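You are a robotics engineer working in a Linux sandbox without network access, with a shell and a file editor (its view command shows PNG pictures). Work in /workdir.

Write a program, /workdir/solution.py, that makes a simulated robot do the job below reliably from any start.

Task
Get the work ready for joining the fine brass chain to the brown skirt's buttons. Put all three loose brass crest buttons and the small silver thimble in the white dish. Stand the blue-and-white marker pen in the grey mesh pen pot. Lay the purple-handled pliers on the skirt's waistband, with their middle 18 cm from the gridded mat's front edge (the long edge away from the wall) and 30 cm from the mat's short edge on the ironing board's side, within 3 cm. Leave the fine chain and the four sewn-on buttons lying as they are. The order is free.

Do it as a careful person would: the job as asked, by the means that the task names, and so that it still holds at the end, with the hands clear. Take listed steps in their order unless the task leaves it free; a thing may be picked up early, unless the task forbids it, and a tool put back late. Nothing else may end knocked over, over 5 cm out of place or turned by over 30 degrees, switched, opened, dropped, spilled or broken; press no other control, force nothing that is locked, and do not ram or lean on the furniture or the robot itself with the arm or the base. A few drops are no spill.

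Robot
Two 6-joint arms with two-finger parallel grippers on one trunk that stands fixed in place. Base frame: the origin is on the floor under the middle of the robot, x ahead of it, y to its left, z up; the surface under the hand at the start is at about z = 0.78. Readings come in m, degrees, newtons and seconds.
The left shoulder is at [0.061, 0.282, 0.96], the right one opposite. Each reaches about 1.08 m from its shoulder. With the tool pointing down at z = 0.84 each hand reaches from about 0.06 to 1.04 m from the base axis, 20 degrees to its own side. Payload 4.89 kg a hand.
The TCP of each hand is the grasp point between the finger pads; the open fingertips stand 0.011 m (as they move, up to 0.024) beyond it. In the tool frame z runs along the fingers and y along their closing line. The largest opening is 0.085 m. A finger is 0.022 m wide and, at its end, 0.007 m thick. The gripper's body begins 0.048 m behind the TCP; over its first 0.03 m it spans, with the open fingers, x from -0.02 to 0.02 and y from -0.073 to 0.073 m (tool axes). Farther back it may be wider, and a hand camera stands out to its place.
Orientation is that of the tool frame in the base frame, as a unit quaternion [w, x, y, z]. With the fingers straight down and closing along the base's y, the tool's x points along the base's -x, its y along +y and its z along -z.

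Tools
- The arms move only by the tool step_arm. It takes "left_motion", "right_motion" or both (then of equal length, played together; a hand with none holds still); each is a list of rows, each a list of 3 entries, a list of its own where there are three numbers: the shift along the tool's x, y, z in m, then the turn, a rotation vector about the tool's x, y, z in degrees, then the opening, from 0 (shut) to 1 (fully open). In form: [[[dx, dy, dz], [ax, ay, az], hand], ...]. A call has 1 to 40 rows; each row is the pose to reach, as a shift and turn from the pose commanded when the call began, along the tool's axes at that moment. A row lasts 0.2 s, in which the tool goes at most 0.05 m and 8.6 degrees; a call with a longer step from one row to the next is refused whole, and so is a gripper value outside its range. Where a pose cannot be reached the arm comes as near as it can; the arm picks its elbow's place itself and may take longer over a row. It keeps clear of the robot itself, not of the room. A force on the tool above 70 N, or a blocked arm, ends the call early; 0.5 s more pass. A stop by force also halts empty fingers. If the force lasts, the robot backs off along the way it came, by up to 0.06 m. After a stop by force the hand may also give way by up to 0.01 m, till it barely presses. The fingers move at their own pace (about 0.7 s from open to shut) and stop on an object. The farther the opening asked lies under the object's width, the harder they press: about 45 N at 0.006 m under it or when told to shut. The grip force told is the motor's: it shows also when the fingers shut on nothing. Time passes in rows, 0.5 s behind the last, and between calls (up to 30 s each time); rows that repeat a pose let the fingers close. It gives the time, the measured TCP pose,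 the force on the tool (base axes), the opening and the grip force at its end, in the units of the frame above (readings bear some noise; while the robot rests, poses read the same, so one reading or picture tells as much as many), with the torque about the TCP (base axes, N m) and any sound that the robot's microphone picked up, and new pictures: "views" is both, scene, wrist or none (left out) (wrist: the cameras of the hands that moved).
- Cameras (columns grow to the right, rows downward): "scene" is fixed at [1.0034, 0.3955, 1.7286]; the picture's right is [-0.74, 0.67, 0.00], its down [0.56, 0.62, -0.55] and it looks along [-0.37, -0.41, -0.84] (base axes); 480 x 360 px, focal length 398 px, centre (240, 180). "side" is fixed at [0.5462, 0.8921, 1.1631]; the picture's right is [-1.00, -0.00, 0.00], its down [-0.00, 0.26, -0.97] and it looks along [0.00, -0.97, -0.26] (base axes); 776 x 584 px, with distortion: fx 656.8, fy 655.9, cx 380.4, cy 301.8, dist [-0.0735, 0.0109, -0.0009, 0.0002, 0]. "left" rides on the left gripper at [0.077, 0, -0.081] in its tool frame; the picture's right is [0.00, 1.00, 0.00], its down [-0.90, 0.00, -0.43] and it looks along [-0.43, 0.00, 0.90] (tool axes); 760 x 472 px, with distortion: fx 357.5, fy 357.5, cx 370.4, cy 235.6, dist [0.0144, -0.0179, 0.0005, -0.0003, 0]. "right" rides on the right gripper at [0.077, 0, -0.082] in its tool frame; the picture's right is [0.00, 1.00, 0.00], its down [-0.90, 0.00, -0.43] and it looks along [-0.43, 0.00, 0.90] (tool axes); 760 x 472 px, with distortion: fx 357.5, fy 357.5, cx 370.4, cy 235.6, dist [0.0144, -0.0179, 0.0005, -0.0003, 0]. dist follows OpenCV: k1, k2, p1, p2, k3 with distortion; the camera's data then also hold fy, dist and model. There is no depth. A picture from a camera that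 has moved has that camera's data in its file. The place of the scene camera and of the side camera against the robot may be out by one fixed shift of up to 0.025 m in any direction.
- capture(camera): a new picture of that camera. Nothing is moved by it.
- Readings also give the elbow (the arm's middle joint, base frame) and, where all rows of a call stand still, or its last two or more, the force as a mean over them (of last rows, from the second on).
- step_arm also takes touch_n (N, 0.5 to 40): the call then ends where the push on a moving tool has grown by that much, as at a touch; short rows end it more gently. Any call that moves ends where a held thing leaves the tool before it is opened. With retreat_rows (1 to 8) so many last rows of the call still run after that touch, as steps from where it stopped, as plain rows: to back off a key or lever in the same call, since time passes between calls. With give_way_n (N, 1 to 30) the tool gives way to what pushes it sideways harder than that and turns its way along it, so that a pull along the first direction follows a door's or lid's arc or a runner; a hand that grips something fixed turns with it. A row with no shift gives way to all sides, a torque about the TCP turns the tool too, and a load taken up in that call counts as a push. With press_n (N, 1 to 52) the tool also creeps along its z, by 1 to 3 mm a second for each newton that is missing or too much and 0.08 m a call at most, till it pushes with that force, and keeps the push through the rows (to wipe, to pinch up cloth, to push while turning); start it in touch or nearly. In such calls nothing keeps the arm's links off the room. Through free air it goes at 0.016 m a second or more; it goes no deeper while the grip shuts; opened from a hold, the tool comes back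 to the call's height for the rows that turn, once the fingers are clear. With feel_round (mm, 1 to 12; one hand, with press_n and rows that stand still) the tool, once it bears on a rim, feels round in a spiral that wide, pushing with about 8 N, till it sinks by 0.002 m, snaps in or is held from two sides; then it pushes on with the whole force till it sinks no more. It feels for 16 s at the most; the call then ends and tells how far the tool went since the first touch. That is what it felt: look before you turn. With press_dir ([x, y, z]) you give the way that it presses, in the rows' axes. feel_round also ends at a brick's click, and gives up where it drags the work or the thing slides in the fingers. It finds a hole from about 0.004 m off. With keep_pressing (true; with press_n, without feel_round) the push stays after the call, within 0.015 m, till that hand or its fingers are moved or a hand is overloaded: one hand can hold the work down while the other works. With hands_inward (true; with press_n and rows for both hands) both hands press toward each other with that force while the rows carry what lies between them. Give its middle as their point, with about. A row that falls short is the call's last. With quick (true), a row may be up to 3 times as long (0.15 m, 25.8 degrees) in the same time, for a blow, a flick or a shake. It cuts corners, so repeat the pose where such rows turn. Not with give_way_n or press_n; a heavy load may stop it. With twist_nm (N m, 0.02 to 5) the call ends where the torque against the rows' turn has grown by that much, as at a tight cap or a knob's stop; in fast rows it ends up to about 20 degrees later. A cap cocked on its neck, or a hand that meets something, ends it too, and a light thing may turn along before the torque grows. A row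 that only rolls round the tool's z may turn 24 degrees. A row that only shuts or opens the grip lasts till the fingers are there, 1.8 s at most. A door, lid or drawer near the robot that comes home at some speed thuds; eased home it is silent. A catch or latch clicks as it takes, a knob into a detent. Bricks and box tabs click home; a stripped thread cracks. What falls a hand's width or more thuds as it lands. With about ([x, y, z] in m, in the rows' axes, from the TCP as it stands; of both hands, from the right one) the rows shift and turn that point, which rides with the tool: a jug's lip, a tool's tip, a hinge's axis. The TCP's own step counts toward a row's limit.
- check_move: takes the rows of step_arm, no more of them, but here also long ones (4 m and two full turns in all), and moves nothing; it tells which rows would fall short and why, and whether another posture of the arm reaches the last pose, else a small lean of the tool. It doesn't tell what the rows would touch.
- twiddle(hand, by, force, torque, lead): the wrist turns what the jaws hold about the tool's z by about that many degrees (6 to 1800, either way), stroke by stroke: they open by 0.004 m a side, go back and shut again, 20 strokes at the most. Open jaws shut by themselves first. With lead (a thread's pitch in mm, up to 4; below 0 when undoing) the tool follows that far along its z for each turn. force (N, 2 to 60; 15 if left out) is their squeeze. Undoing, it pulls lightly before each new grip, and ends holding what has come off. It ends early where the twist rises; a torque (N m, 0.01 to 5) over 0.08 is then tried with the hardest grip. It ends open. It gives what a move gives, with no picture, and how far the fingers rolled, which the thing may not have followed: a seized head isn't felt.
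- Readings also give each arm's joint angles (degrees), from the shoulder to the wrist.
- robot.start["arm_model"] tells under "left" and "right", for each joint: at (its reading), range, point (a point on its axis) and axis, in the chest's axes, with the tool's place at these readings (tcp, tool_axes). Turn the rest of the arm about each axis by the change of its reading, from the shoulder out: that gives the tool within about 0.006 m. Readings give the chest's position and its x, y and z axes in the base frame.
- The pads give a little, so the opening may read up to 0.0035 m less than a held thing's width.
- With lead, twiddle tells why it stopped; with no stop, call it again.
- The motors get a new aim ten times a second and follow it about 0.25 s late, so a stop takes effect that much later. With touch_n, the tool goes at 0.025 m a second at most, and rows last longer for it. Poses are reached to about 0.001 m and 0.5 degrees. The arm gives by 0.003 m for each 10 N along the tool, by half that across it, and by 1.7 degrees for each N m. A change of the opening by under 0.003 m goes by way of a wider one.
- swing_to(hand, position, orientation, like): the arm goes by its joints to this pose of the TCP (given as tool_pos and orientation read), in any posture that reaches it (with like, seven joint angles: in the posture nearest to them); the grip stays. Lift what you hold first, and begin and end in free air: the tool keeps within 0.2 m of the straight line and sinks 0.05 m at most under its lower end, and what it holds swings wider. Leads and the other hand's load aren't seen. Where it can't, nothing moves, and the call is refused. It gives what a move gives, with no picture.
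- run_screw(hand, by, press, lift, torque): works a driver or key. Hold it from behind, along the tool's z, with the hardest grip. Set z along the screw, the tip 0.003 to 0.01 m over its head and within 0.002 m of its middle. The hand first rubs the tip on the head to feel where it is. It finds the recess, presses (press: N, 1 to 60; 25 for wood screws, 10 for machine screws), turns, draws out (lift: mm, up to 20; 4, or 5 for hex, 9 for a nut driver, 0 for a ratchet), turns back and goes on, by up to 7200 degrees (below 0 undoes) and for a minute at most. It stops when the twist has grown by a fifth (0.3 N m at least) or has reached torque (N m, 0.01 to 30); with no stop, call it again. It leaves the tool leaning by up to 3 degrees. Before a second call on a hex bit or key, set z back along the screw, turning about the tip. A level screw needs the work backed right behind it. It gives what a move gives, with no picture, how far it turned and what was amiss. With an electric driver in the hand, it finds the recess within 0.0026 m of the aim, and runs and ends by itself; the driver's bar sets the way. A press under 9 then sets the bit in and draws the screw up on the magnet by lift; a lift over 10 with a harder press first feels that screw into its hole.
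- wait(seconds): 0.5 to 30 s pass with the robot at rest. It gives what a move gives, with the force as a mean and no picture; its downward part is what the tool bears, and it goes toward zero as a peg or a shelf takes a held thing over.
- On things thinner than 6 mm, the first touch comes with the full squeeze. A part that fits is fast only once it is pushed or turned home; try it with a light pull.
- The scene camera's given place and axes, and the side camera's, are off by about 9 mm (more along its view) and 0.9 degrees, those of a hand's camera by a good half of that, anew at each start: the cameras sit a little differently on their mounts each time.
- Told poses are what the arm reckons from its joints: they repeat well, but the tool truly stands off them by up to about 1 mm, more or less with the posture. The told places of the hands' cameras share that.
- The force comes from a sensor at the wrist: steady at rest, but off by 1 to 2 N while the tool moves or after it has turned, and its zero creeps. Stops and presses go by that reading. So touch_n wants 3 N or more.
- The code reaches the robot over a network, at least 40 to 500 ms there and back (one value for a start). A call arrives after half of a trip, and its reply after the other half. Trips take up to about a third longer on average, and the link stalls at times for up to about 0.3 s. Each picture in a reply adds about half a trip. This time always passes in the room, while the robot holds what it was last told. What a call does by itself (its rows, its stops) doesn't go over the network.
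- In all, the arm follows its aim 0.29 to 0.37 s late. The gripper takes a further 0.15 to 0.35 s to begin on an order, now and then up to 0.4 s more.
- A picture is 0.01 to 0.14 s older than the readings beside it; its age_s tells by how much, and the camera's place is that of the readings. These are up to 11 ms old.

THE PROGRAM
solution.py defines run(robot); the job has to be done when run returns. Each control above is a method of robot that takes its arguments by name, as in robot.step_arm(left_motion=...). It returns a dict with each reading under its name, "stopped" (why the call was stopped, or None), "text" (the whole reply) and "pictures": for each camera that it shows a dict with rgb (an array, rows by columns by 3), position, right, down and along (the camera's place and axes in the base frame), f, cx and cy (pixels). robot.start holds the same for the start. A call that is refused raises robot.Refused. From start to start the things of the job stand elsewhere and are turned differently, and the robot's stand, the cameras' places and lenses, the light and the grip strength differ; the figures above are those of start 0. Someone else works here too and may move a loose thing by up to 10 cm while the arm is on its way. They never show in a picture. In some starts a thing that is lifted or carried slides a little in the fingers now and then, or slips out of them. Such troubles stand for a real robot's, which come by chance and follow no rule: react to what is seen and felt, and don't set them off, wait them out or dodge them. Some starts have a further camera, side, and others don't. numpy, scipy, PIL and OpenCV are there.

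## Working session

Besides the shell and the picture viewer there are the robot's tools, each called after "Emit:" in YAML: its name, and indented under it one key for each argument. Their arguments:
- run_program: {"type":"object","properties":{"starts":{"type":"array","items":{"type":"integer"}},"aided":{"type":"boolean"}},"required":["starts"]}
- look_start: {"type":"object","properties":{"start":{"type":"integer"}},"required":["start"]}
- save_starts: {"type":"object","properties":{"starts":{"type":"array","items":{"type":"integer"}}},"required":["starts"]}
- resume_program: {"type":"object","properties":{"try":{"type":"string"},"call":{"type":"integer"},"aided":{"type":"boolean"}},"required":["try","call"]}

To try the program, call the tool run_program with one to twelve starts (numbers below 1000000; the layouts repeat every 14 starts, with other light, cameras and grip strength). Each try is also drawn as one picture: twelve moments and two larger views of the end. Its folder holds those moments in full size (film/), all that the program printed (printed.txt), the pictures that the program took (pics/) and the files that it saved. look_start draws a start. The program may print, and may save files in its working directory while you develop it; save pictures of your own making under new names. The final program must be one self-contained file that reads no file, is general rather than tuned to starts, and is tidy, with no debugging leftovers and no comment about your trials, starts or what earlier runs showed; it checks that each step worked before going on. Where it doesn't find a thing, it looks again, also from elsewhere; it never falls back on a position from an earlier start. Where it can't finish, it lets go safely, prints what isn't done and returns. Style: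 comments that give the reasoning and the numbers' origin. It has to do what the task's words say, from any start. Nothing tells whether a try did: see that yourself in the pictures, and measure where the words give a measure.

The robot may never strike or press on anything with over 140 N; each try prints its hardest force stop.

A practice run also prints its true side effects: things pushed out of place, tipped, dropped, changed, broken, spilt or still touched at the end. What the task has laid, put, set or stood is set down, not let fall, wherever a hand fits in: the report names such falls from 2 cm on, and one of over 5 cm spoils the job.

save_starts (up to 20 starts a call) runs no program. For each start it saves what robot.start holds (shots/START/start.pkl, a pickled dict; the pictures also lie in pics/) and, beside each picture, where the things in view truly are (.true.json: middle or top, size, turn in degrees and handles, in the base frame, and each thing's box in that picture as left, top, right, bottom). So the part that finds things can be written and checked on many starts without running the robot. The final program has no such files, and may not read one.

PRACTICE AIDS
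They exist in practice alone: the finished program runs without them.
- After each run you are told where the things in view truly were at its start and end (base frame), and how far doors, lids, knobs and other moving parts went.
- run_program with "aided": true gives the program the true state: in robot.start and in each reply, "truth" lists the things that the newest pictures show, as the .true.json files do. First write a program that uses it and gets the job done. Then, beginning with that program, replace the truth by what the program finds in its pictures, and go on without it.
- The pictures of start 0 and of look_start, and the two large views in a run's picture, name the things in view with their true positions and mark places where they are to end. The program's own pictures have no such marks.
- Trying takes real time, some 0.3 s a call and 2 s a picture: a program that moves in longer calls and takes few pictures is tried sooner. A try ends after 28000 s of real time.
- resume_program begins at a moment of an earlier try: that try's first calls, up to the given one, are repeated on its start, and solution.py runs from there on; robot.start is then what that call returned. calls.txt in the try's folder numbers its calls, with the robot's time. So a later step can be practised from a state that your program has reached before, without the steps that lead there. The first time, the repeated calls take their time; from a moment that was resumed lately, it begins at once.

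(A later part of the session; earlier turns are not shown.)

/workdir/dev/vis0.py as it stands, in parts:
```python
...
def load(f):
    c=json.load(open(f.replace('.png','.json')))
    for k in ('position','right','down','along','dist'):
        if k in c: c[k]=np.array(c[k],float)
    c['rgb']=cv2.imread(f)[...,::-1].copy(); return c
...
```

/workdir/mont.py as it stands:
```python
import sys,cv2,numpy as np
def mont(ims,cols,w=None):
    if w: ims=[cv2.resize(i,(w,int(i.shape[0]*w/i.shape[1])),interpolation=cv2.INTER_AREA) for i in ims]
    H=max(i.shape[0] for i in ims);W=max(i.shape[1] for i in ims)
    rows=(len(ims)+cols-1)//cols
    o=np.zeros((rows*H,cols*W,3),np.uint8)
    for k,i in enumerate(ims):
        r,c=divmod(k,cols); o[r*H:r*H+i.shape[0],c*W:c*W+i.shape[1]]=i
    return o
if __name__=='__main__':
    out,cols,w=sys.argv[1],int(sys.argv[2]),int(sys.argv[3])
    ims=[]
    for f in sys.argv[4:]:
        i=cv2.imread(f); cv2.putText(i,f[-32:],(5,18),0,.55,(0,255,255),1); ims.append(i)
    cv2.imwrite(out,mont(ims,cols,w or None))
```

```bash
cd /workdir; python - <<'EOF'
import json,os,glob
for s in (5,7,8,11):
    d=f'runs/013_start{s}'; L=json.load(open(d+'/log.json')); C=[l.split() for l in open(d+'/calls.txt') if l[0].isdigit()]
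    k=0;o=[]
    for j in range(1,len(C)):
        if C[j][-1]=='capture': o.append('['+L[k]['tag'][:8]+']'); k+=1
        else: o.append('%.1f'%(float(C[j][1])-float(C[j-1][1])))
    if s in(7,): print(s,' '.join(o[22:]))
EOF
python - <<'EOF'
import json,cv2,sys
sys.path.insert(0,'/workdir')
from mont import mont
ims=[]
d='/workdir/runs/013_start10'; L=json.load(open(d+'/log.json'))
seen=set()
for i,l in enumerate(L):
    if l['tag']!='survey' and (l['tag'] not in seen or l['tag']=='pot held'):
        seen.add(l['tag']); im=cv2.imread(f'{d}/d{i:03d}.png'); cv2.putText(im,f"{i} {l['tag']}",(5,30),0,1,(0,255,255),2); ims.append(im)
cv2.imwrite('/workdir/v/a.png',mont(ims,5,380)); print(len(ims))
EOF
```

```text
7 4.5 1.7 [near spa] 1.4 [low spar] 2.6 0.9 1.3 1.5 2.0 0.8 1.9 3.1 [dish] 1.6 [lost] 2.6 [near spa] 1.1 [low spar] 2.6 0.9 1.3 1.5 2.0 1.3 1.2 2.1 1.1 2.5 0.9 1.3 1.6 1.1 1.5 3.1 [dish] 1.0 0.9 2.3 1.3 1.6 2.7 1.1 [near spa] 1.4 [low spar] 2.5 0.9 1.1 1.6 1.4 1.5 2.1 0.9 2.3 1.7 1.8 1.9 [far move] 1.8 [near spa] 1.2 [low spar] 2.7 0.9 1.3 1.6 1.9 1.5 3.5 [dish] 1.2 0.9 2.3 1.7 1.5 2.7 1.5 [near spa] 1.4 [low spar] 2.5 0.9 1.2 1.5 1.9 1.5 3.6 [dish] 1.3 1.0 2.7 1.3 1.5 1.5 1.5 [near thi] 1.2 [low thim] 2.5 2.2 1.5 4.9 0.9 2.3 1.3 1.5 2.1 [far move] 2.4 [near thi] 1.2 [low thim] 2.5 2.2 1.5 4.1 [dish] 1.0 0.9 2.3 1.5 1.6 1.7 [dish end] 3.1 [dish end] 3.3 5.2 [near pli] 1.5 [low plie] 1.2 2.6 0.9 2.2 1.3 [held pli] 2.6 3.5 3.9 [held pli] 3.2 5.6 2.4 4.1 [laid pli] 2.8 [near pot] 3.8 [near mar] 7.0 1.7 [pre mark] 3.4 1.5 [held mar] 2.9 6.8 [pot held] 2.6 [pot held] 1.0 2.1 3.5 [in pot] 1.6 1.7 2.7 [stood] 2.8
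21
```

View /workdir/v/a.png

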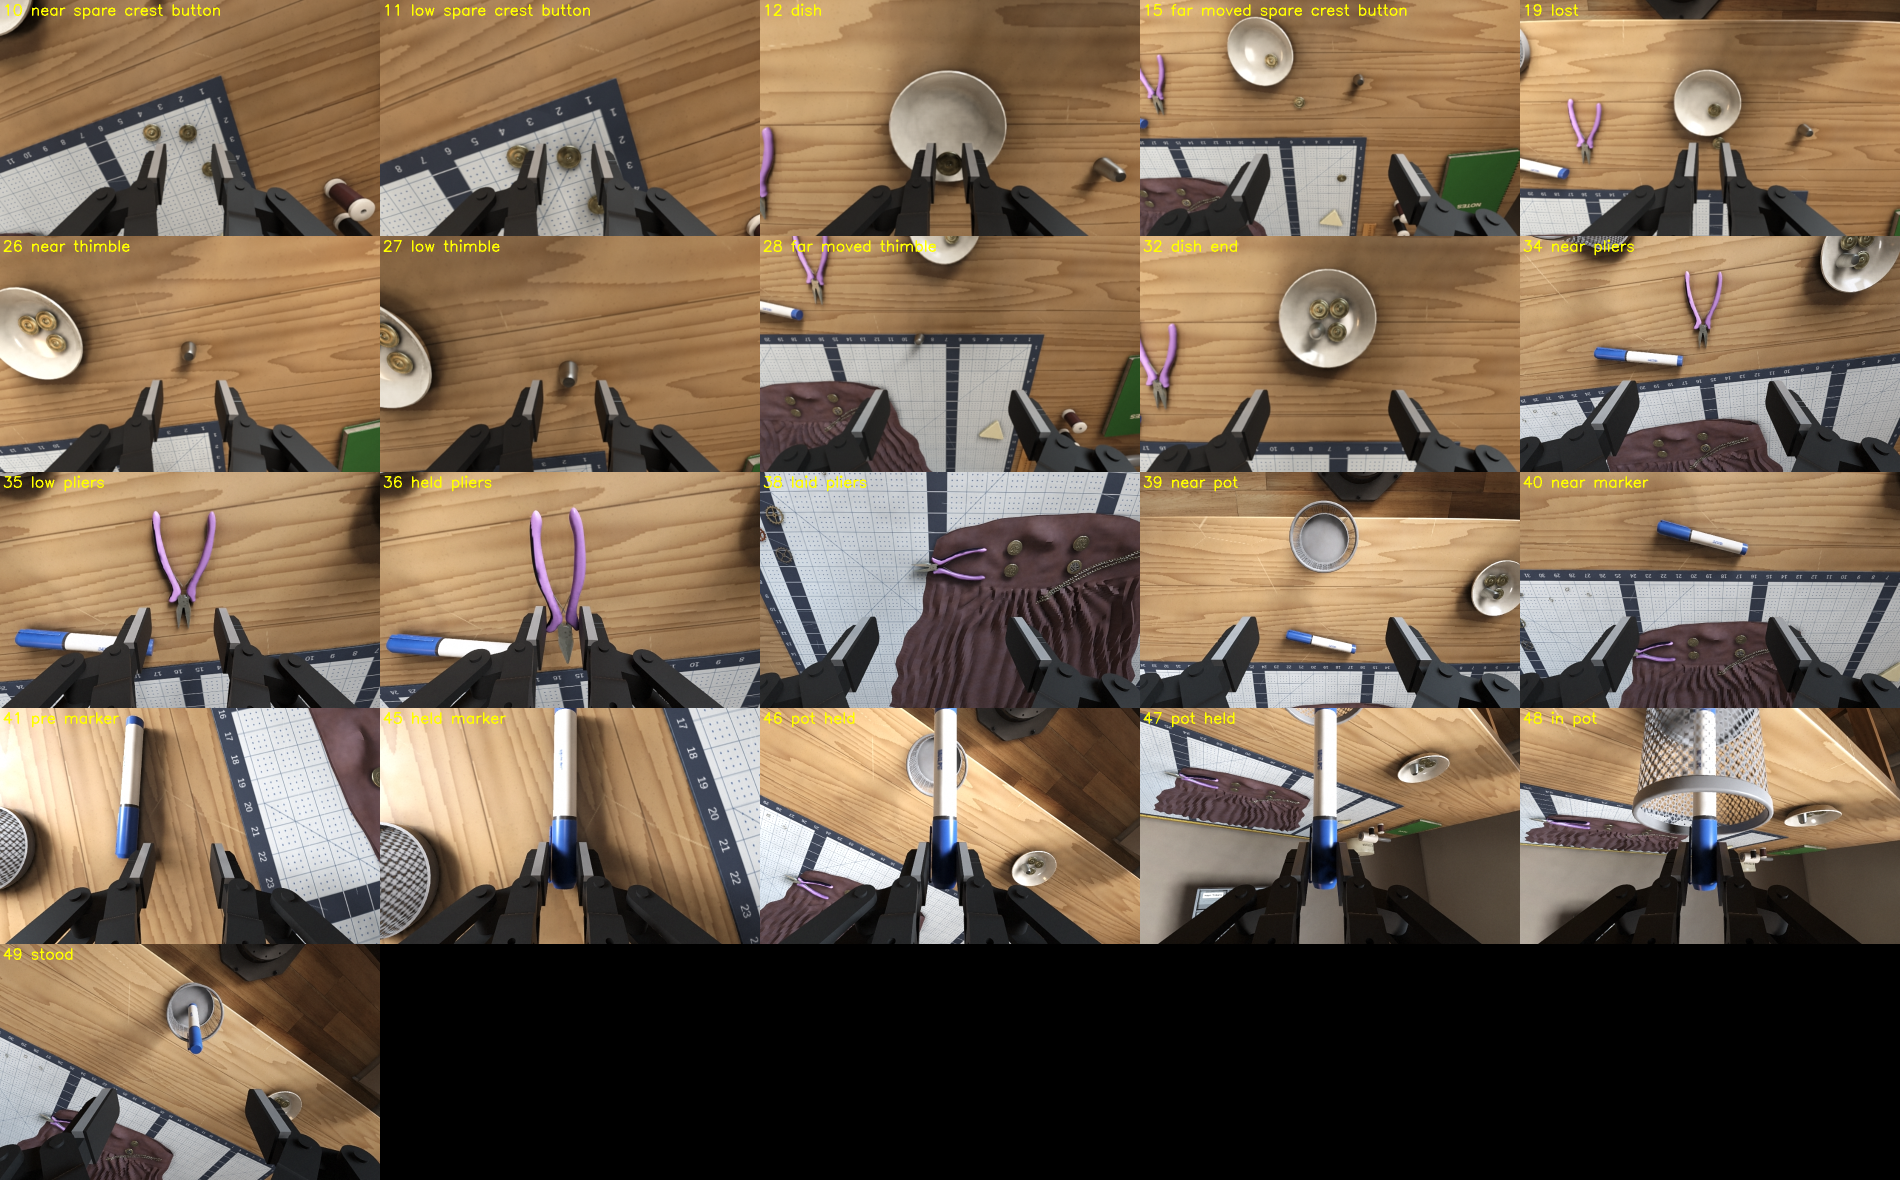

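```bash
cd /workdir; cat > solution.py <<'EOF'
import numpy as np, time
def run(robot):
    r=robot.start; o=.036/.0853
    for k,(f,kw) in enumerate([(robot.step_arm,dict(right_motion=[[[0,0,0],[0,0,0],o]]*4+[[[0,0,-z],[0,0,0],o] for z in (.004,.012,.025,.04,.05)])),(robot.wait,dict(seconds=.5))]):
        t=time.time()
        try:
            r=f(**kw); print(k,r['time'],r['right_tool_pos'],r['right_grip_width'],r['right_contact_force'],r['stopped'],round(time.time()-t,1))
        except robot.Refused as e: print(k,'refused',e,round(time.time()-t,1))
EOF
```

```text
(no output)
```

Emit:
resume_program:
  try: "013_start3"
  call: 152

```text
start 3: the program ran to its end; ended at 268 s after 2 calls; force stops 0; side effects: none; picture: runs/015_start3/film.png
truly, at the start (base frame, m): spare crest button middle [0.78, 0.3, 0.785], turned -70.0 degrees; white dish middle [0.554, 0.273, 0.79], turned -140.0 degrees; spare crest button middle [0.765, 0.26, 0.785], turned 40.0 degrees; spare crest button middle [0.835, 0.31, 0.785], turned -150.0 degrees; thimble middle [0.688, 0.483, 0.791], turned 101.0 degrees; fabric marker middle [0.579, -0.11, 0.789], turned 170.0 degrees; pen pot middle [0.512, -0.369, 0.829], turned -10.0 degrees; chain-nose pliers middle [0.628, -0.002, 0.784], turned 0.0 degrees; gathered skirt middle [0.992, -0.105, 0.786], its own corners [[0.848, 0.048, 0.789], [0.864, -0.261, 0.788], [1.247, -0.377, 0.783], [1.24, 0.156, 0.783]], 100% lying open; fine brass chain middle [0.918, -0.038, 0.788]; chain-nose pliers grip middle [0.626, 0.019, 0.783], turned to 17.0 degrees (shut 17.0, open 0.0)
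truly, at the end (base frame, m): spare crest button middle [0.567, 0.289, 0.787], turned -70.0 degrees; white dish middle [0.557, 0.276, 0.79], turned -134.0 degrees; spare crest button middle [0.546, 0.266, 0.787], turned 4.0 degrees; spare crest button middle [0.547, 0.288, 0.787], turned -100.0 degrees; thimble middle [0.569, 0.265, 0.795], turned 157.0 degrees; fabric marker middle [0.579, -0.11, 0.789], turned 170.0 degrees; pen pot middle [0.512, -0.369, 0.829], turned -10.0 degrees; chain-nose pliers middle [0.896, -0.25, 0.787], turned -80.0 degrees; gathered skirt middle [0.992, -0.105, 0.786], its own corners [[0.848, 0.048, 0.789], [0.864, -0.262, 0.785], [1.247, -0.377, 0.783], [1.24, 0.156, 0.783]], 100% lying open; fine brass chain middle [0.918, -0.038, 0.788]; chain-nose pliers grip middle [0.917, -0.245, 0.787], turned to 16.8 degrees (shut 17.0, open 0.0); sewn crest button middle [0.911, -0.154, 0.787], turned -97.0 degrees; sewn crest button middle [0.877, -0.155, 0.787], turned -93.0 degrees; ring side middle [0.776, -0.336, 0.783], turned to -0.0 degrees (shut 0.0, open -30.0); spare link middle [0.774, -0.335, 0.783], turned 70.0 degrees; sewn crest button middle [0.905, -0.059, 0.786], turned -58.0 degrees
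truly, parts that move: chain-nose pliers grip turns from 17 (shut) to 0 (open) degrees: 17 at the start, -0 to 17 on the way, 16.8 at the end; ring side turns from 0 (shut) to -30 (open) degrees: -0 at the start, -0 to -0 on the way, -0 at the end
0 266.5 [0.9051, -0.2653, 0.8577] 0.0356 [-0.2, 0.4, -0.3] None 141.3
1 267.7 [0.9051, -0.2653, 0.8577] 0.0356 [-0.1, 0.4, -0.3] None 1.5
```

```bash
cd /workdir; cat > solution.py <<'EOF'
import numpy as np, time
def run(robot):
    r=robot.start; o=.036/.0853
    for k,(f,kw) in enumerate([(robot.step_arm,dict(right_motion=[[[0,0,-.004],[0,0,0],.018/.0853]])),(robot.step_arm,dict(right_motion=[[[0,0,0],[0,0,0],o]]*4+[[[0,0,-z],[0,0,0],o] for z in (.004,.012,.025,.04,.05)])),(robot.wait,dict(seconds=.5))]):
        t=time.time()
        try:
            r=f(**kw); print(k,r['time'],r['right_tool_pos'],r['right_grip_width'],r['right_contact_force'],r['stopped'],round(time.time()-t,1))
        except robot.Refused as e: print(k,'refused',e,round(time.time()-t,1))
EOF
```

```text
(no output)
```

Emit:
resume_program:
  try: "013_start3"
  call: 152

```text
start 3: the program ran to its end; ended at 264 s after 3 calls; force stops 0; side effects: none; picture: runs/016_start3/film.png
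truly, at the start (base frame, m): spare crest button middle [0.78, 0.3, 0.785], turned -70.0 degrees; white dish middle [0.554, 0.273, 0.79], turned -140.0 degrees; spare crest button middle [0.765, 0.26, 0.785], turned 40.0 degrees; spare crest button middle [0.835, 0.31, 0.785], turned -150.0 degrees; thimble middle [0.688, 0.483, 0.791], turned 101.0 degrees; fabric marker middle [0.579, -0.11, 0.789], turned 170.0 degrees; pen pot middle [0.512, -0.369, 0.829], turned -10.0 degrees; chain-nose pliers middle [0.628, -0.002, 0.784], turned 0.0 degrees; gathered skirt middle [0.992, -0.105, 0.786], its own corners [[0.848, 0.048, 0.789], [0.864, -0.261, 0.788], [1.247, -0.377, 0.783], [1.24, 0.156, 0.783]], 100% lying open; fine brass chain middle [0.918, -0.038, 0.788]; chain-nose pliers grip middle [0.626, 0.019, 0.783], turned to 17.0 degrees (shut 17.0, open 0.0)
truly, at the end (base frame, m): spare crest button middle [0.567, 0.289, 0.787], turned -70.0 degrees; white dish middle [0.557, 0.276, 0.79], turned -134.0 degrees; spare crest button middle [0.546, 0.266, 0.787], turned 4.0 degrees; spare crest button middle [0.547, 0.288, 0.787], turned -100.0 degrees; thimble middle [0.569, 0.265, 0.795], turned 157.0 degrees; fabric marker middle [0.579, -0.11, 0.789], turned 170.0 degrees; pen pot middle [0.512, -0.369, 0.829], turned -10.0 degrees; chain-nose pliers middle [0.896, -0.25, 0.788], turned -81.0 degrees; gathered skirt middle [0.992, -0.105, 0.786], its own corners [[0.848, 0.048, 0.789], [0.864, -0.262, 0.786], [1.247, -0.377, 0.783], [1.24, 0.156, 0.783]], 100% lying open; fine brass chain middle [0.918, -0.038, 0.788]; chain-nose pliers grip middle [0.917, -0.245, 0.787], turned to 16.4 degrees (shut 17.0, open 0.0); sewn crest button middle [0.911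, -0.154, 0.787], turned -97.0 degrees; sewn crest button middle [0.877, -0.155, 0.787], turned -93.0 degrees; ring side middle [0.776, -0.336, 0.783], turned to -0.0 degrees (shut 0.0, open -30.0); spare link middle [0.774, -0.335, 0.783], turned 70.0 degrees; sewn crest button middle [0.905, -0.059, 0.786], turned -58.0 degrees
truly, parts that move: chain-nose pliers grip turns from 17 (shut) to 0 (open) degrees: 17 at the start, -0 to 17 on the way, 16.4 at the end; ring side turns from 0 (shut) to -30 (open) degrees: -0 at the start, -0 to -0 on the way, -0 at the end
0 260.1 [0.905, -0.2653, 0.8114] 0.0252 [0.1, 0.2, -0.4] None 31.0
1 263.1 [0.9048, -0.2652, 0.8619] 0.0356 [0.1, 0.1, -0.2] None 66.0
2 264.3 [0.9048, -0.2652, 0.8617] 0.0356 [-0.1, -0.1, -0.2] None 1.6
```

```bash
cd /workdir; cat > dev/v1.py <<'EOF'
import itertools
import cv2
import numpy as np
from scipy.optimize import least_squares
from scipy.spatial.transform import Rotation

MAT_THICK = 0.002
MAX_OPEN = 0.0853

def tip_reach(opening):
    return float(np.interp(opening, [0, 0.025, 0.038, 0.051, 0.068, 0.085],
                           [0.0240, 0.0238, 0.0226, 0.0205, 0.0166, 0.0108]))

def hand_boxes(opening):
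    tip, gap = tip_reach(opening), opening / 2
    finger = [((-0.011, gap, tip - 0.008), (0.011, gap + 0.0075, tip)),
              ((-0.011, gap, tip - 0.040), (0.011, gap + 0.014, tip - 0.008)),
              ((-0.019, gap, tip - 0.058), (0.019, gap + 0.030, tip - 0.040)),
              ((-0.019, 0.010, -0.095), (0.019, 0.073, tip - 0.058))]
    other = [((lo[0], -hi[1], lo[2]), (hi[0], -lo[1], hi[2])) for lo, hi in finger]
    return finger + other

class View:
    def __init__(self, picture, tcp, axes, opening):
        self.rgb = np.ascontiguousarray(picture["rgb"])
        self.told_pos = np.array(picture["position"], float)
        self.told_axes = np.array([picture[k] for k in ("right", "down", "along")], float).T
        f = picture["f"]
        self.lens = np.array([[f, 0, picture["cx"]], [0, picture.get("fy", f), picture["cy"]], [0, 0, 1.0]])
        self.dist = np.array(picture.get("dist", np.zeros(5)), float)
        self.tcp, self.tool, self.opening = tcp, axes, opening
        self.mount(np.zeros(6))

    def pose(self, error):
        return (self.told_pos + self.told_axes @ error[:3],
                self.told_axes @ Rotation.from_rotvec(error[3:6]).as_matrix())

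    def mount(self, error, margin=25):
        self.pos, self.axes = self.pose(error)
        self.free = np.full(self.rgb.shape[:2], 255, np.uint8)
        for lo, hi in hand_boxes(self.opening):
            corners = np.array(list(itertools.product(*zip(lo, hi))))
            corners[:, 2] = np.maximum(corners[:, 2], -0.07)
            uv = self.project(self.tcp + corners @ self.tool.T, limit=1e9, pinhole=True)
            hull = cv2.convexHull(np.int32(uv))
            cv2.fillConvexPoly(self.free, hull, 0)
            cv2.polylines(self.free, [hull], True, 0, margin)

    def project(self, points, limit=2.0, pinhole=False):
        local = (np.asarray(points) - self.pos) @ self.axes
        depth = np.maximum(local[..., 2], 1e-3)
        x, y = local[..., 0] / depth, local[..., 1] / depth
        k1, k2, p1, p2, k3 = self.dist
        r = np.minimum(x * x + y * y, 2.0)
        gain = 1 + r * (k1 + r * (k2 + r * k3))
        if not pinhole:
            x, y = x * gain + 2 * p1 * x * y + p2 * (r + 2 * x * x), y * gain + p1 * (r + 2 * y * y) + 2 * p2 * x * y
        return np.stack([x, y], -1) * np.diag(self.lens)[:2] + self.lens[:2, 2]

    def plan(self, lo, hi, z, res):
        x, y = np.meshgrid(np.arange(lo[0], hi[0], res), np.arange(lo[1], hi[1], res), indexing="ij")
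        uv = np.float32(self.project(np.stack([x, y, np.full_like(x, z)], -1)))
        image = cv2.remap(self.rgb, uv, None, cv2.INTER_LINEAR, borderMode=cv2.BORDER_REPLICATE)
        return image, cv2.remap(self.free, uv, None, cv2.INTER_NEAREST) > 0

def texture(image):
    grey = np.log(np.float32(cv2.cvtColor(image, cv2.COLOR_RGB2GRAY)) + 10)
    return cv2.GaussianBlur(grey, (0, 0), 0.8) - cv2.GaussianBlur(grey, (0, 0), 5)

def calibrate(views, table=0.78, log=None):
    lo, hi, res, half = np.array([0.40, -0.75]), np.array([1.0, 0.75]), 0.001, 16
    guess = np.r_[np.zeros(6), table]
    prior = np.r_[[0.005] * 3, [0.01] * 3, 0.01]
    start = guess.copy()
    for reach in (18, 4):
        plans = [v.plan(lo, hi, guess[6], res) for v in views]
        grain = [texture(image) for image, _ in plans]
        size = np.ones((2 * half + 7,) * 2, np.uint8)
        whole = [cv2.erode(np.uint8(seen), size, borderValue=0) for _, seen in plans]
        for w in whole:
            w[:half+reach]=0; w[-half-reach:]=0; w[:,:half+reach]=0; w[:,-half-reach:]=0
        pairs = []
        for a, b in itertools.combinations(range(len(views)), 2):
            corners = cv2.goodFeaturesToTrack(grain[a], 120, 0.002, 14, mask=whole[a] & whole[b], blockSize=15)
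            found = []
            for col, row in np.int32([] if corners is None else corners[:, 0]):
                patch = grain[a][row - half:row + half + 1, col - half:col + half + 1]
                wide = half + reach
                match = cv2.matchTemplate(grain[b][row - wide:row + wide + 1, col - wide:col + wide + 1], patch, cv2.TM_CCOEFF_NORMED)
                i, j = np.unravel_index(match.argmax(), match.shape)
                if match[i, j] > 0.7 and 0 < i < 2 * reach and 0 < j < 2 * reach:
                    shift = np.array([i + vertex(*match[i - 1:i + 2, j]), j + vertex(*match[i, j - 1:j + 2])]) - reach
                    red, _, blue = plans[a][0][row - half:row + half, col - half:col + half].mean((0, 1))
                    found.append([row, col, *(shift + [row, col]), MAT_THICK * (blue > 0.8 * red)])
            if found:
                found = np.array(found)
                rays = [(np.c_[lo + found[:, k:k + 2] * res, np.full(len(found), guess[6])] - views[n].pos) @ views[n].axes
                        for k, n in ((0, a), (2, b))]
                pairs.append((a, b, *rays, found[:, 4]))
        def gaps(x):
            poses = [v.pose(x) for v in views]
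            def land(n, rays, z):
                rays = rays @ poses[n][1].T
                return poses[n][0][:2] + rays[:, :2] * ((z - poses[n][0][2]) / rays[:, 2])[:, None]
            return np.concatenate([(land(a, ra, x[6] + up) - land(b, rb, x[6] + up)).ravel() for a, b, ra, rb, up in pairs] + [(x - start) / prior * 0.0003])
        for scale in (0.003, 0.001, 0.0004):
            guess = least_squares(gaps, guess, loss="cauchy", f_scale=scale, x_scale=0.01).x
        for v in views:
            v.mount(guess, 13)
        if log is not None: g=np.abs(gaps(guess)); log.append((len(g)//2, round(float(np.median(g))*1000,2), round(float(np.mean(g<.001)),2)))
    return guess

def vertex(before, peak, after):
    return 0.5 * (before - after) / min(before - 2 * peak + after, -1e-9)
EOF
cat > dev/data.py <<'EOF'
import json,cv2,numpy as np,glob,pickle,os
RUNS=['runs/009_start1','runs/009_start6']+[f'runs/013_start{s}' for s in (2,3,4,5,7,8,9,10,11,12,13,14)]
def load(run,View,tags=None):
    out=[]
    for i,l in enumerate(json.load(open(f'/workdir/{run}/log.json'))):
        if tags and not any(l['tag'].startswith(t) for t in tags): continue
        c=dict(l['cam']); c['rgb']=cv2.imread(f'/workdir/{run}/d{i:03d}.png')[...,::-1]
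        v=View(c,np.array(l['tcp']),np.array(l['R']),l['w']); v.l=l; v.i=i; v.run=run; v.name=run.split('start')[1]+':%d'%i; out.append(v)
    return out
def true(v,name): return [t for t in v.l['truth'] if t['name']==name]
EOF
cat > dev/t_cal.py <<'EOF'
import sys,time; sys.path.insert(0,'dev')
from v1 import *; from data import *
np.set_printoptions(precision=2,suppress=True,linewidth=150)
CAL={}
for r in RUNS:
    V=load(r,View,['survey'])
    for side in ('left','right'):
        t=time.time(); log=[]; g=calibrate([v for v in V if v.l['side']==side],log=log); CAL[r,side]=g
        print(r[9:],side,g[:3]*1000,np.degrees(g[3:6]),round(g[6],4),log,round(time.time()-t,1))
pickle.dump(CAL,open('dev/cal.pkl','wb'))
EOF
python dev/t_cal.py
```

```text
start1 left [ 0.81 -2.5   3.24] [0.08 0.16 0.26] 0.7804 [(964, 0.17, 0.88), (899, 0.14, 0.95)] 1.7
start1 right [-1.74  1.57  2.27] [ 0.05 -0.19  0.32] 0.782 [(1006, 0.22, 0.89), (891, 0.2, 0.96)] 1.7
start6 left [0.66 3.1  9.98] [0.29 0.08 0.33] 0.7784 [(984, 0.27, 0.86), (901, 0.23, 0.92)] 1.7
start6 right [ 3.25 -2.25 -5.99] [ 0.31 -0.45  0.27] 0.7812 [(828, 0.29, 0.8), (654, 0.22, 0.93)] 1.6
start2 left [ 3.39  5.57 -4.53] [-0.1   0.23 -0.21] 0.7802 [(995, 0.22, 0.81), (877, 0.17, 0.92)] 1.7
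start2 right [-3.08  1.81 -0.63] [-0.05  0.41  0.02] 0.7821 [(944, 0.17, 0.86), (828, 0.14, 0.96)] 1.6
start3 left [  2.3   -0.36 -11.11] [-0.26  0.11  0.2 ] 0.7819 [(962, 0.32, 0.82), (841, 0.26, 0.94)] 1.6
start3 right [2.38 5.47 5.57] [-0.06  0.17  0.03] 0.7821 [(1015, 0.15, 0.87), (880, 0.13, 0.95)] 1.6
start4 left [-1.23  1.24 -4.51] [ 0.39  0.28 -0.38] 0.7812 [(1016, 0.23, 0.84), (915, 0.18, 0.97)] 1.5
start4 right [ 2.38 -2.87  6.5 ] [-0.35  0.53 -0.22] 0.7803 [(836, 0.63, 0.67), (755, 0.42, 0.77)] 1.5
start5 left [-1.59 -2.35  6.54] [0.57 0.1  0.37] 0.7808 [(921, 0.32, 0.8), (839, 0.26, 0.92)] 1.5
start5 right [ 2.32 -0.52  6.88] [ 0.42  0.03 -0.02] 0.7796 [(869, 0.3, 0.77), (706, 0.24, 0.9)] 1.6
start7 left [-0.88 -2.4   4.21] [ 0.17  0.21 -0.11] 0.7816 [(1040, 0.26, 0.88), (981, 0.27, 0.93)] 1.6
start7 right [-0.6  -2.34 -0.98] [0.2  0.44 0.22] 0.7789 [(969, 0.18, 0.85), (825, 0.14, 0.95)] 1.6
start8 left [ 5.4   1.41 -2.08] [ 0.07 -0.21 -0.46] 0.779 [(1041, 0.22, 0.83), (912, 0.17, 0.95)] 1.5
start8 right [-1.12 -2.72  0.89] [-0.53 -0.   -0.17] 0.7802 [(1021, 0.36, 0.8), (834, 0.3, 0.91)] 1.5
start9 left [ 0.95 -3.36  3.61] [0.07 0.01 0.5 ] 0.7812 [(973, 0.26, 0.85), (875, 0.21, 0.95)] 1.7
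start9 right [ -2.55   3.92 -17.51] [ 0.13  0.11 -0.31] 0.7829 [(846, 0.27, 0.75), (705, 0.16, 0.92)] 1.5
start10 left [-2.8  -3.41 -8.62] [ 0.16 -0.1  -0.03] 0.7788 [(1057, 0.39, 0.8), (959, 0.29, 0.94)] 1.5
start10 right [ 1.17  5.67 -2.73] [ 0.26  0.31 -0.24] 0.7821 [(1013, 0.18, 0.85), (818, 0.13, 0.96)] 1.6
start11 left [ 3.08  0.8  -6.22] [-0.33  0.1  -0.32] 0.7822 [(991, 0.3, 0.82), (877, 0.24, 0.93)] 1.5
start11 right [ 3.78  4.18 -1.08] [-0.7  -0.47 -0.36] 0.7805 [(1048, 0.24, 0.77), (885, 0.16, 0.96)] 1.5
start12 left [-6.19 -2.65 -2.83] [ 0.36  0.17 -0.32] 0.7797 [(1044, 0.27, 0.86), (998, 0.23, 0.96)] 1.6
start12 right [-1.01  0.89  0.17] [-0.29 -0.23  0.25] 0.7805 [(1063, 0.27, 0.81), (873, 0.18, 0.94)] 1.5
start13 left [-4.39  0.43  0.58] [-0.16  0.32  0.28] 0.781 [(1021, 0.38, 0.79), (862, 0.25, 0.9)] 1.5
start13 right [-0.65  1.52  1.53] [-0.14 -0.35 -0.23] 0.7818 [(877, 0.2, 0.89), (778, 0.17, 0.96)] 1.5
start14 left [-3.27  1.39 -0.82] [-0.34  0.7  -0.21] 0.7828 [(1062, 0.2, 0.86), (925, 0.15, 0.98)] 1.5
start14 right [-1.94 -2.22 -4.2 ] [ 0.38 -0.3  -0.28] 0.7833 [(881, 0.26, 0.81), (826, 0.22, 0.91)] 1.6
```

```bash
cd /workdir; python - <<'EOF'
import re
s=open('dev/v1.py').read()
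s=s.replace('''            def land(n, rays, z):
                rays = rays @ poses[n][1].T
''','''            def land(n, rays, z):
                rays = rays / rays[:, 2:]
                r2 = (rays[:, :2] ** 2).sum(1, keepdims=True)
                rays[:, :2] = rays[:, :2] * (1 + x[7] + x[8] * r2) * [1, 1 + x[11]] + x[9:11]
                rays = rays @ poses[n][1].T
''').replace("guess = np.r_[np.zeros(6), table]","guess = np.r_[np.zeros(6), table, np.zeros(5)]").replace("[0.01] * 3, 0.01]","[0.01] * 3, 0.01, [0.02]*5]")
open('dev/v1x.py','w').write(s)
EOF
sed -e 's/from v1 /from v1x /' -e 's/round(g\[6\],4),log/round(g[6],4),g[7:]*100,log[1]/' -e '/pickle.dump/d' dev/t_cal.py > dev/t_calx.py; python dev/t_calx.py; python -c "
import json
for s in (2,3,4,5): print(json.load(open(f'runs/013_start{s}/log.json'))[0]['cam'])" | cut -c 150-
```

```text
start1 left [ 0.57 -3.02  4.35] [0.29 0.13 0.28] 0.7812 [ 0.48 -0.01  0.13  0.64 -0.14] (842, 0.16, 0.91) 1.9
start1 right [-1.6   0.45  0.42] [-0.04 -0.17  0.32] 0.7824 [-0.45 -0.01 -0.07  0.23 -0.21] (888, 0.16, 0.97) 1.8
start6 left [ 0.83  2.27 12.63] [0.51 0.18 0.3 ] 0.7776 [ 0.57  0.11 -0.27  0.51 -0.13] (880, 0.22, 0.94) 1.8
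start6 right [ 2.69 -2.1  -6.45] [ 0.2  -0.48  0.3 ] 0.7805 [-0.29  0.01  0.18 -0.31  0.16] (449, 0.17, 0.94) 1.8
start2 left [ 3.26  4.76 -5.35] [-0.05  0.25 -0.21] 0.7807 [-0.16  0.01  0.    0.38 -0.1 ] (895, 0.16, 0.91) 1.9
start2 right [-3.34  2.09  1.19] [0.09 0.38 0.04] 0.7813 [0.33 0.02 0.16 0.06 0.14] (843, 0.12, 0.94) 2.0
start3 left [ 1.96 -0.6  -9.18] [0.14 0.1  0.23] 0.7833 [ 0.78  0.06  0.12  0.94 -0.04] (458, 0.17, 0.9) 2.2
start3 right [2.32 4.79 4.81] [-0.13  0.17  0.03] 0.782 [-0.26  0.02  0.02  0.06 -0.09] (868, 0.12, 0.96) 2.3
start4 left [-1.17  1.14 -4.16] [ 0.42  0.29 -0.38] 0.781 [ 0.09 -0.04 -0.03  0.06 -0.02] (925, 0.18, 0.95) 2.1
start4 right [ 0.45 -1.52  4.7 ] [-0.86  0.33 -0.07] 0.7762 [-1.47 -0.01  0.85 -1.75  0.67] (502, 0.36, 0.76) 2.1
start5 left [-1.35 -3.24  6.25] [0.79 0.11 0.36] 0.7817 [ 0.1   0.07 -0.09  0.75 -0.09] (921, 0.27, 0.91) 1.9
start5 right [ 2.36 -1.99  5.28] [ 0.33 -0.04 -0.02] 0.7795 [-0.49  0.02  0.14  0.29 -0.22] (625, 0.16, 0.93) 1.9
start7 left [-1.44 -0.45  7.31] [ 0.29  0.19 -0.1 ] 0.7812 [ 0.77  0.11  0.21 -0.4   0.26] (899, 0.2, 0.93) 2.1
start7 right [-0.72 -3.04 -1.84] [0.13 0.43 0.22] 0.7787 [-0.26 -0.06  0.06  0.05 -0.13] (816, 0.13, 0.95) 2.0
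start8 left [ 5.05  1.54 -0.35] [ 0.2  -0.17 -0.46] 0.7791 [0.42 0.18 0.03 0.19 0.02] (925, 0.18, 0.94) 1.9
start8 right [-1.38 -2.33  5.08] [-0.17 -0.11 -0.14] 0.7787 [0.79 0.22 0.32 0.34 0.19] (724, 0.22, 0.85) 1.9
start9 left [ 0.65 -3.19  5.3 ] [ 0.21 -0.04  0.52] 0.7814 [ 0.53 -0.09  0.18  0.22 -0.03] (887, 0.21, 0.93) 2.1
start9 right [ -2.52   2.93 -18.88] [ 0.01  0.12 -0.3 ] 0.7824 [-0.47 -0.03 -0.01  0.02 -0.11] (583, 0.14, 0.92) 1.9
start10 left [ -2.57   7.32 -10.93] [ 1.23 -0.09 -0.03] 0.7869 [ 2.13 -0.07 -0.12 -1.55  2.73] (285, 0.16, 0.88) 2.2
start10 right [ 1.13  4.74 -3.65] [ 0.19  0.29 -0.23] 0.7819 [-0.27 -0.02  0.06  0.13 -0.19] (743, 0.1, 0.97) 1.8
start11 left [ 3.8  -0.64 -7.69] [-0.26  0.13 -0.34] 0.7833 [-0.25  0.15 -0.25  0.62 -0.23] (668, 0.21, 0.88) 1.8
start11 right [ 3.53  3.9  -0.89] [-0.74 -0.49 -0.35] 0.7799 [-0.07 -0.    0.11 -0.05 -0.02] (866, 0.17, 0.97) 1.8
start12 left [-6.64 -3.05 -0.56] [ 0.67  0.12 -0.33] 0.7805 [ 0.72  0.03  0.22  0.77 -0.13] (603, 0.21, 0.92) 1.9
start12 right [-1.22 -0.55 -0.42] [-0.3  -0.26  0.27] 0.7798 [-0.33 -0.02  0.15  0.33 -0.19] (890, 0.18, 0.91) 1.7
start13 left [-5.04 -0.58 -0.34] [0.1  0.27 0.37] 0.7833 [ 0.25  0.02  0.27  1.06 -0.19] (583, 0.22, 0.92) 1.8
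start13 right [-0.94  1.97  2.95] [-0.07 -0.37 -0.21] 0.7808 [ 0.15  0.02  0.13 -0.13  0.2 ] (807, 0.15, 0.95) 1.8
start14 left [-3.49  1.1   0.32] [-0.23  0.68 -0.22] 0.7828 [ 0.26  0.01  0.08  0.26 -0.03] (950, 0.16, 0.95) 1.8
start14 right [-2.18 -3.48 -4.69] [ 0.35 -0.32 -0.26] 0.7826 [-0.32 -0.    0.12  0.22 -0.15] (837, 0.19, 0.9) 1.8
cx': 370.4, 'cy': 235.6, 'fy': 357.5, 'dist': [0.0144, -0.0179, 0.0005, -0.0003, 0.0], 'age_s': 0.053}
57.5, 'cx': 370.4, 'cy': 235.6, 'fy': 357.5, 'dist': [0.0144, -0.0179, 0.0005, -0.0003, 0.0], 'age_s': 0.049}
57.5, 'cx': 370.4, 'cy': 235.6, 'fy': 357.5, 'dist': [0.0144, -0.0179, 0.0005, -0.0003, 0.0], 'age_s': 0.03}
5, 'cx': 370.4, 'cy': 235.6, 'fy': 357.5, 'dist': [0.0144, -0.0179, 0.0005, -0.0003, 0.0], 'age_s': 0.032}
```

```bash
cd /workdir; cat > dev/crops.py <<'EOF'
import sys; sys.path[:0]=['dev','.']
from v1 import *; from data import *; from mont import mont
CAL=pickle.load(open('dev/cal.pkl','rb'))
ims=[]
for r in RUNS[2:]:
    V=load(r,View)
    for v in V: v.mount(CAL[r,v.l['side']],13)
    def crop(v,c,z,h=.03):
        im,ok=v.plan(np.array(c[:2])-h,np.array(c[:2])+h-1e-6,z,h/60); im=im[...,::-1].copy(); im[~ok]//=2; ims.append(im)
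    B='spare crest button'
    def near(v,n,p): return min([t['centre'] for t in true(v,n)] or [[.5,0,0]],key=lambda c:np.linalg.norm(np.array(c[:2])-p[:2]))
    crop(V[4],near(V[4],B,V[4].tcp),.7845)
    lo=[v for v in V if v.l['tag']=='low '+B]; crop(lo[0],near(lo[0],B,lo[0].tcp),.7845)
    k=[v.i for v in V if v.l['tag']=='far moved '+B][0]; c=min(t['centre'] for t in true(V[k],B) if t['centre'][2]<.7845 and t['centre'][2]>.78 )
    for j in (0,1,2): crop(V[k+j],c,.7825)
    c=[t for v in V[:5] for t in true(v,'thimble')][0]['centre']
    for j in (0,1,2): crop(V[j],c,.791)
    k=[v.i for v in V if v.l['tag']=='near thimble'][0]
    for j in (0,1): crop(V[k+j],c,.791)
    k=[v.i for v in V if v.l['tag']=='far moved thimble'][0]; c=true(V[k],'thimble')[0]['centre']
    for j in (0,1): crop(V[k+j],c,.793)
    k=[v.i for v in V if v.l['tag']=='dish end'][0]
    for j in (0,1): crop(V[k+j],true(V[k],'white dish')[0]['centre'],.788,.04)
cv2.imwrite('v/a.png',mont(ims,14))
EOF
python dev/crops.py
```

```text
Traceback (most recent call last):
  File "/workdir/dev/crops.py", line 14, in <module>
    k=[v.i for v in V if v.l['tag']=='far moved '+B][0]; c=min(t['centre'] for t in true(V[k],B) if t['centre'][2]<.7845 and t['centre'][2]>.78 )
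                                                           ~~~^^^^^^^^^^^^^^^^^^^^^^^^^^^^^^^^^^^^^^^^^^^^^^^^^^^^^^^^^^^^^^^^^^^^^^^^^^^^^^^^^^^
ValueError: min() iterable argument is empty
```

```bash
cd /workdir; sed -i "s/c=min(t\['centre'\] for t in true(V\[k\],B) if t\['centre'\]\[2\]<.7845 and t\['centre'\]\[2\]>.78 )/c=near(V[k+2],B,V[k+2].tcp)/" dev/crops.py; python dev/crops.py && echo ok
```

```text
ok
```

View /workdir/v/a.png

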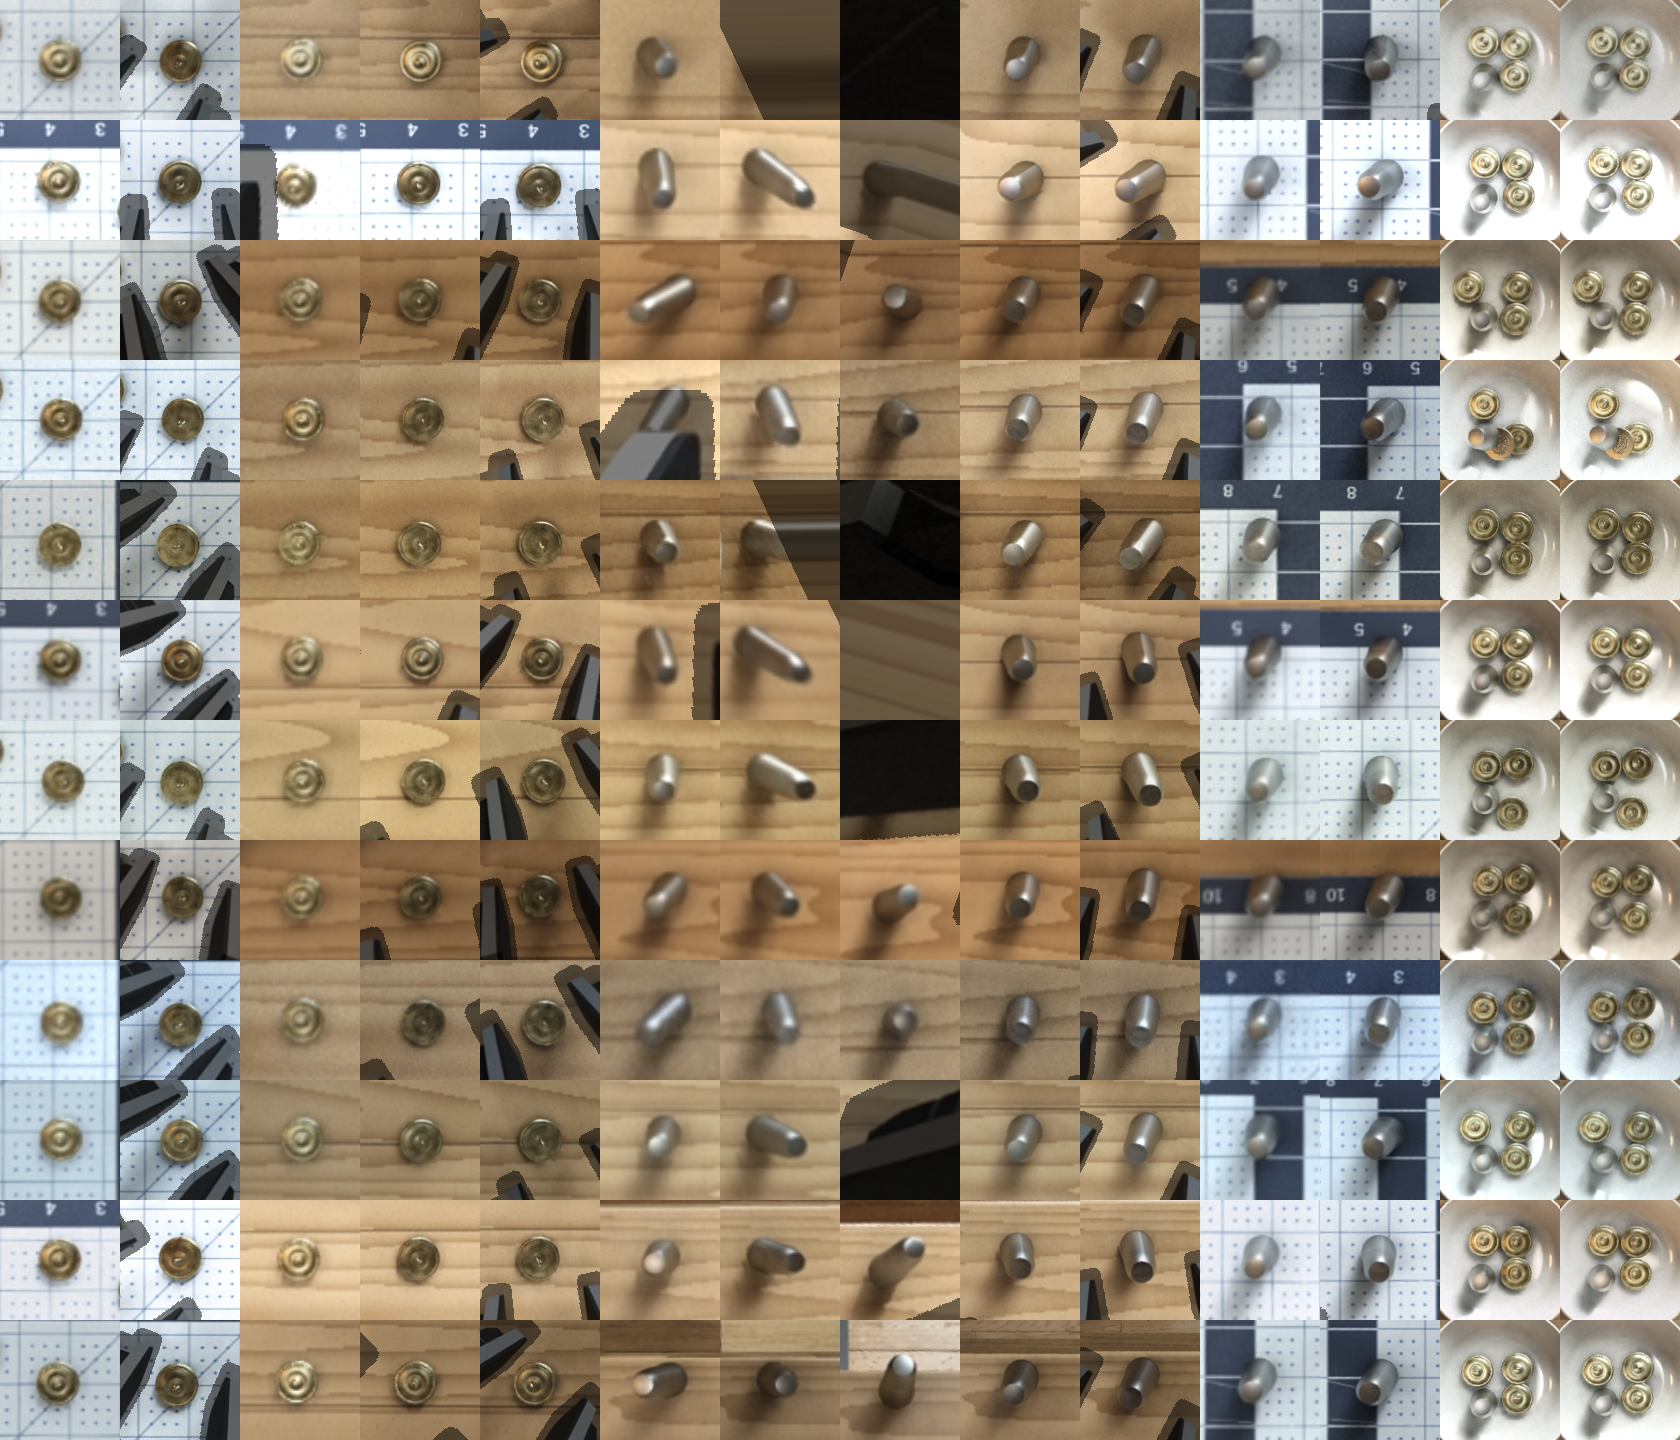

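```bash
cd /workdir; cat > dev/cols.py <<'EOF'
import sys; sys.path[:0]=['dev','.']
from v1 import *; from data import *
CAL=pickle.load(open('dev/cal.pkl','rb'))
def lc(p):
    p=np.log(np.asarray(p,float)+8); return np.stack([p[...,0]-p[...,2],p[...,1]-(p[...,0]+p[...,2])/2,p.mean(-1)],-1)
def hd(a): return np.array([np.cos(np.radians(a)),np.sin(np.radians(a)),0])
print('wood(abs) | rel to wood: mat navy skirt cap body handle dish')
for r in RUNS:
    V=load(r,View,['survey'])
    for v in V: v.mount(CAL[r,v.l['side']],13)
    T={t['name']:t for v in V for t in v.l['truth']}; b0=np.array(min(t['centre'] for v in V for t in true(v,'spare crest button'))); sh=b0-[.765,.21,.785]
    m=T['fabric marker']; c=np.array(m['centre'])
    P=dict(mat=(np.array([.79,-.05,.782])+sh,.02),navy=(np.array([.7275,-.05,.782])+sh,.002),skirt=(np.array([.88,-.16,.788])+sh,.01),cap=(c+hd(m['yaw'])*.045,.004),body=(c-hd(m['yaw'])*.04,.003),handle=(np.array(T['chain-nose pliers']['centre']),.05),dish=(np.array(T['white dish']['centre']),.025))
    for v in (V[1],V[6]):
        im,ok=v.plan((.46,-.5),(.66,.5),.78,.004); wood=np.median(lc(im[ok]),0); o=[]
        for n,(p,h) in P.items():
            im,ok=v.plan(p[:2]-h,p[:2]+h,p[2],.001); q=lc(im[ok])
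            if len(q)<4: o.append('      --      '); continue
            if n=='handle': q=q[np.argsort(q[:,1])[:300]]
            o.append('%4d %4d %4d'%tuple((np.median(q,0)-wood)*100))
        print('%-3s'%r.split('start')[1],'%3d %3d %3d'%tuple(wood*100),'|',' |'.join(o))
EOF
python dev/cols.py
```

```text
wood(abs) | rel to wood: mat navy skirt cap body handle dish
1    54   4 473 |  -58   -4   51 | -22   -4  -27 | -28  -20  -59 |-150  -14  -22 | -49   -4   63 | -61  -46  -30 | -45   -3   55
1    48   4 469 |  -61   -3   51 | -10    0   -1 | -29  -18  -69 |-158  -12  -26 | -51   -3   66 | -64  -48  -62 | -46   -2   48
6    49   6 495 |  -56   -5   47 | -35   -5  -20 | -29  -19  -62 |-150  -14  -40 | -48   -6   48 | -60  -40   16 | -43   -4   42
6    51   7 498 |  -55   -6   42 | -23   -4   -6 | -28  -18  -65 |-155  -12  -42 | -48   -6   44 | -57  -40   -3 | -40   -4   32
2    42   5 506 |  -46   -5   39 | -13   -2    2 |      --       |-164   -6  -42 | -42   -4   41 | -53  -36    7 | -39   -4   39
2    50   4 510 |  -46   -4   30 |   0    0   -6 | -18  -19  -63 |-120  -12  -20 | -41   -4   39 | -39  -45  -73 |      --      
3    38   4 526 |  -39   -4   31 |  -6   -2  -20 | -19  -18  -52 |-164   -5  -43 | -38   -4   31 | -51  -35    8 | -38   -4   31
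3    47   2 512 |  -46   -4   35 |   0    0  -10 | -19  -19  -64 |-127  -11  -26 | -40   -4   40 | -42  -44  -60 | -39   -3   39
4    60   6 488 |  -60   -4   50 |      --       |      --       |      --       | -58   -5   67 | -61  -41   20 | -50   -3   47
4    59   6 493 |  -59   -5   40 |  -2   -1   -5 | -28  -18  -70 |-156  -11  -19 | -57   -6   61 | -56  -46  -34 | -47   -3   40
5    42   5 509 |  -48   -4   42 | -13   -3   -5 |      --       |      --       | -42   -5   47 | -55  -37   13 | -41   -4   42
5    42   5 516 |  -46   -4   38 | -35   -6  -18 | -21  -19  -50 |-118   -9   -6 | -42   -5   40 | -51  -37   -7 | -41   -4   38
7    51   7 504 |  -54   -6   45 |  -5    0   10 |      --       |-160  -10  -40 | -49   -6   46 | -59  -37   21 | -40   -4   31
7    51   7 507 |  -51   -6   35 | -16   -3  -24 | -21  -18  -67 |-149   -9  -38 | -45   -6   35 | -53  -39  -21 |      --      
8    49   5 504 |  -55   -4   42 | -19   -4  -24 | -22  -19  -67 |-170   -9  -33 | -49   -5   52 | -60  -40    9 | -44   -4   46
8    46   7 500 |  -56   -4   43 | -15   -3  -19 | -24  -19  -73 |-164   -8  -26 |      --       | -57  -43  -28 | -44   -4   44
9    51   8 501 |  -56   -6   48 | -12   -1   10 |      --       |-158   -7  -16 | -50   -7   54 | -62  -38   17 | -47   -5   45
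9    54   8 498 |  -58   -6   44 | -15    0    4 |      --       |-155   -9  -31 | -50   -7   49 | -62  -40   -9 | -50   -6   48
10   61   5 494 |  -59   -5   45 |      --       |      --       |-165   -8  -10 | -61   -5   62 | -66  -39   26 | -46   -3   37
10   52   5 506 |  -55   -5   34 | -14   -2   -4 | -24  -19  -82 |-156   -8  -15 | -52   -5   50 | -56  -40   -8 | -41   -3   27
11   37   4 498 |       --       |      --       |      --       |-153  -15  -63 | -48   -6   18 | -61  -40   15 | -42   -3   48
11   41   2 492 |  -54   -3   49 | -21   -3    2 | -28  -20  -69 |-153  -15  -35 | -46   -4   50 | -61  -39   17 | -43   -3   45
12   39   5 497 |       --       | -22   -4  -25 |      --       |-141  -11  -22 | -47   -4   55 | -60  -40   14 | -42   -3   47
12   56   2 490 |  -54   -4   46 | -19   -4  -13 | -22  -19  -67 |-140  -13  -20 | -47   -4   56 | -58  -39    6 | -43   -3   45
13   44   4 494 |  -48   -5   45 | -19   -3   -7 |      --       |-156   -9  -40 | -43   -5   45 | -55  -37   12 | -41   -4   46
13   41   7 511 |  -46   -5   43 |  -5    0    6 | -23  -18  -59 |-149  -12  -38 | -41   -6   45 | -49  -45  -57 | -41   -7   45
14   44   5 495 |  -52   -4   50 |      --       |      --       |-164   -5  -21 | -46   -4   57 | -59  -38   16 | -42   -3   46
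14   44   5 496 |  -54   -4   41 |   0    0   -7 | -24  -19  -64 |-119   -8    4 | -45   -5   60 | -58  -40    0 | -42   -3   46
```

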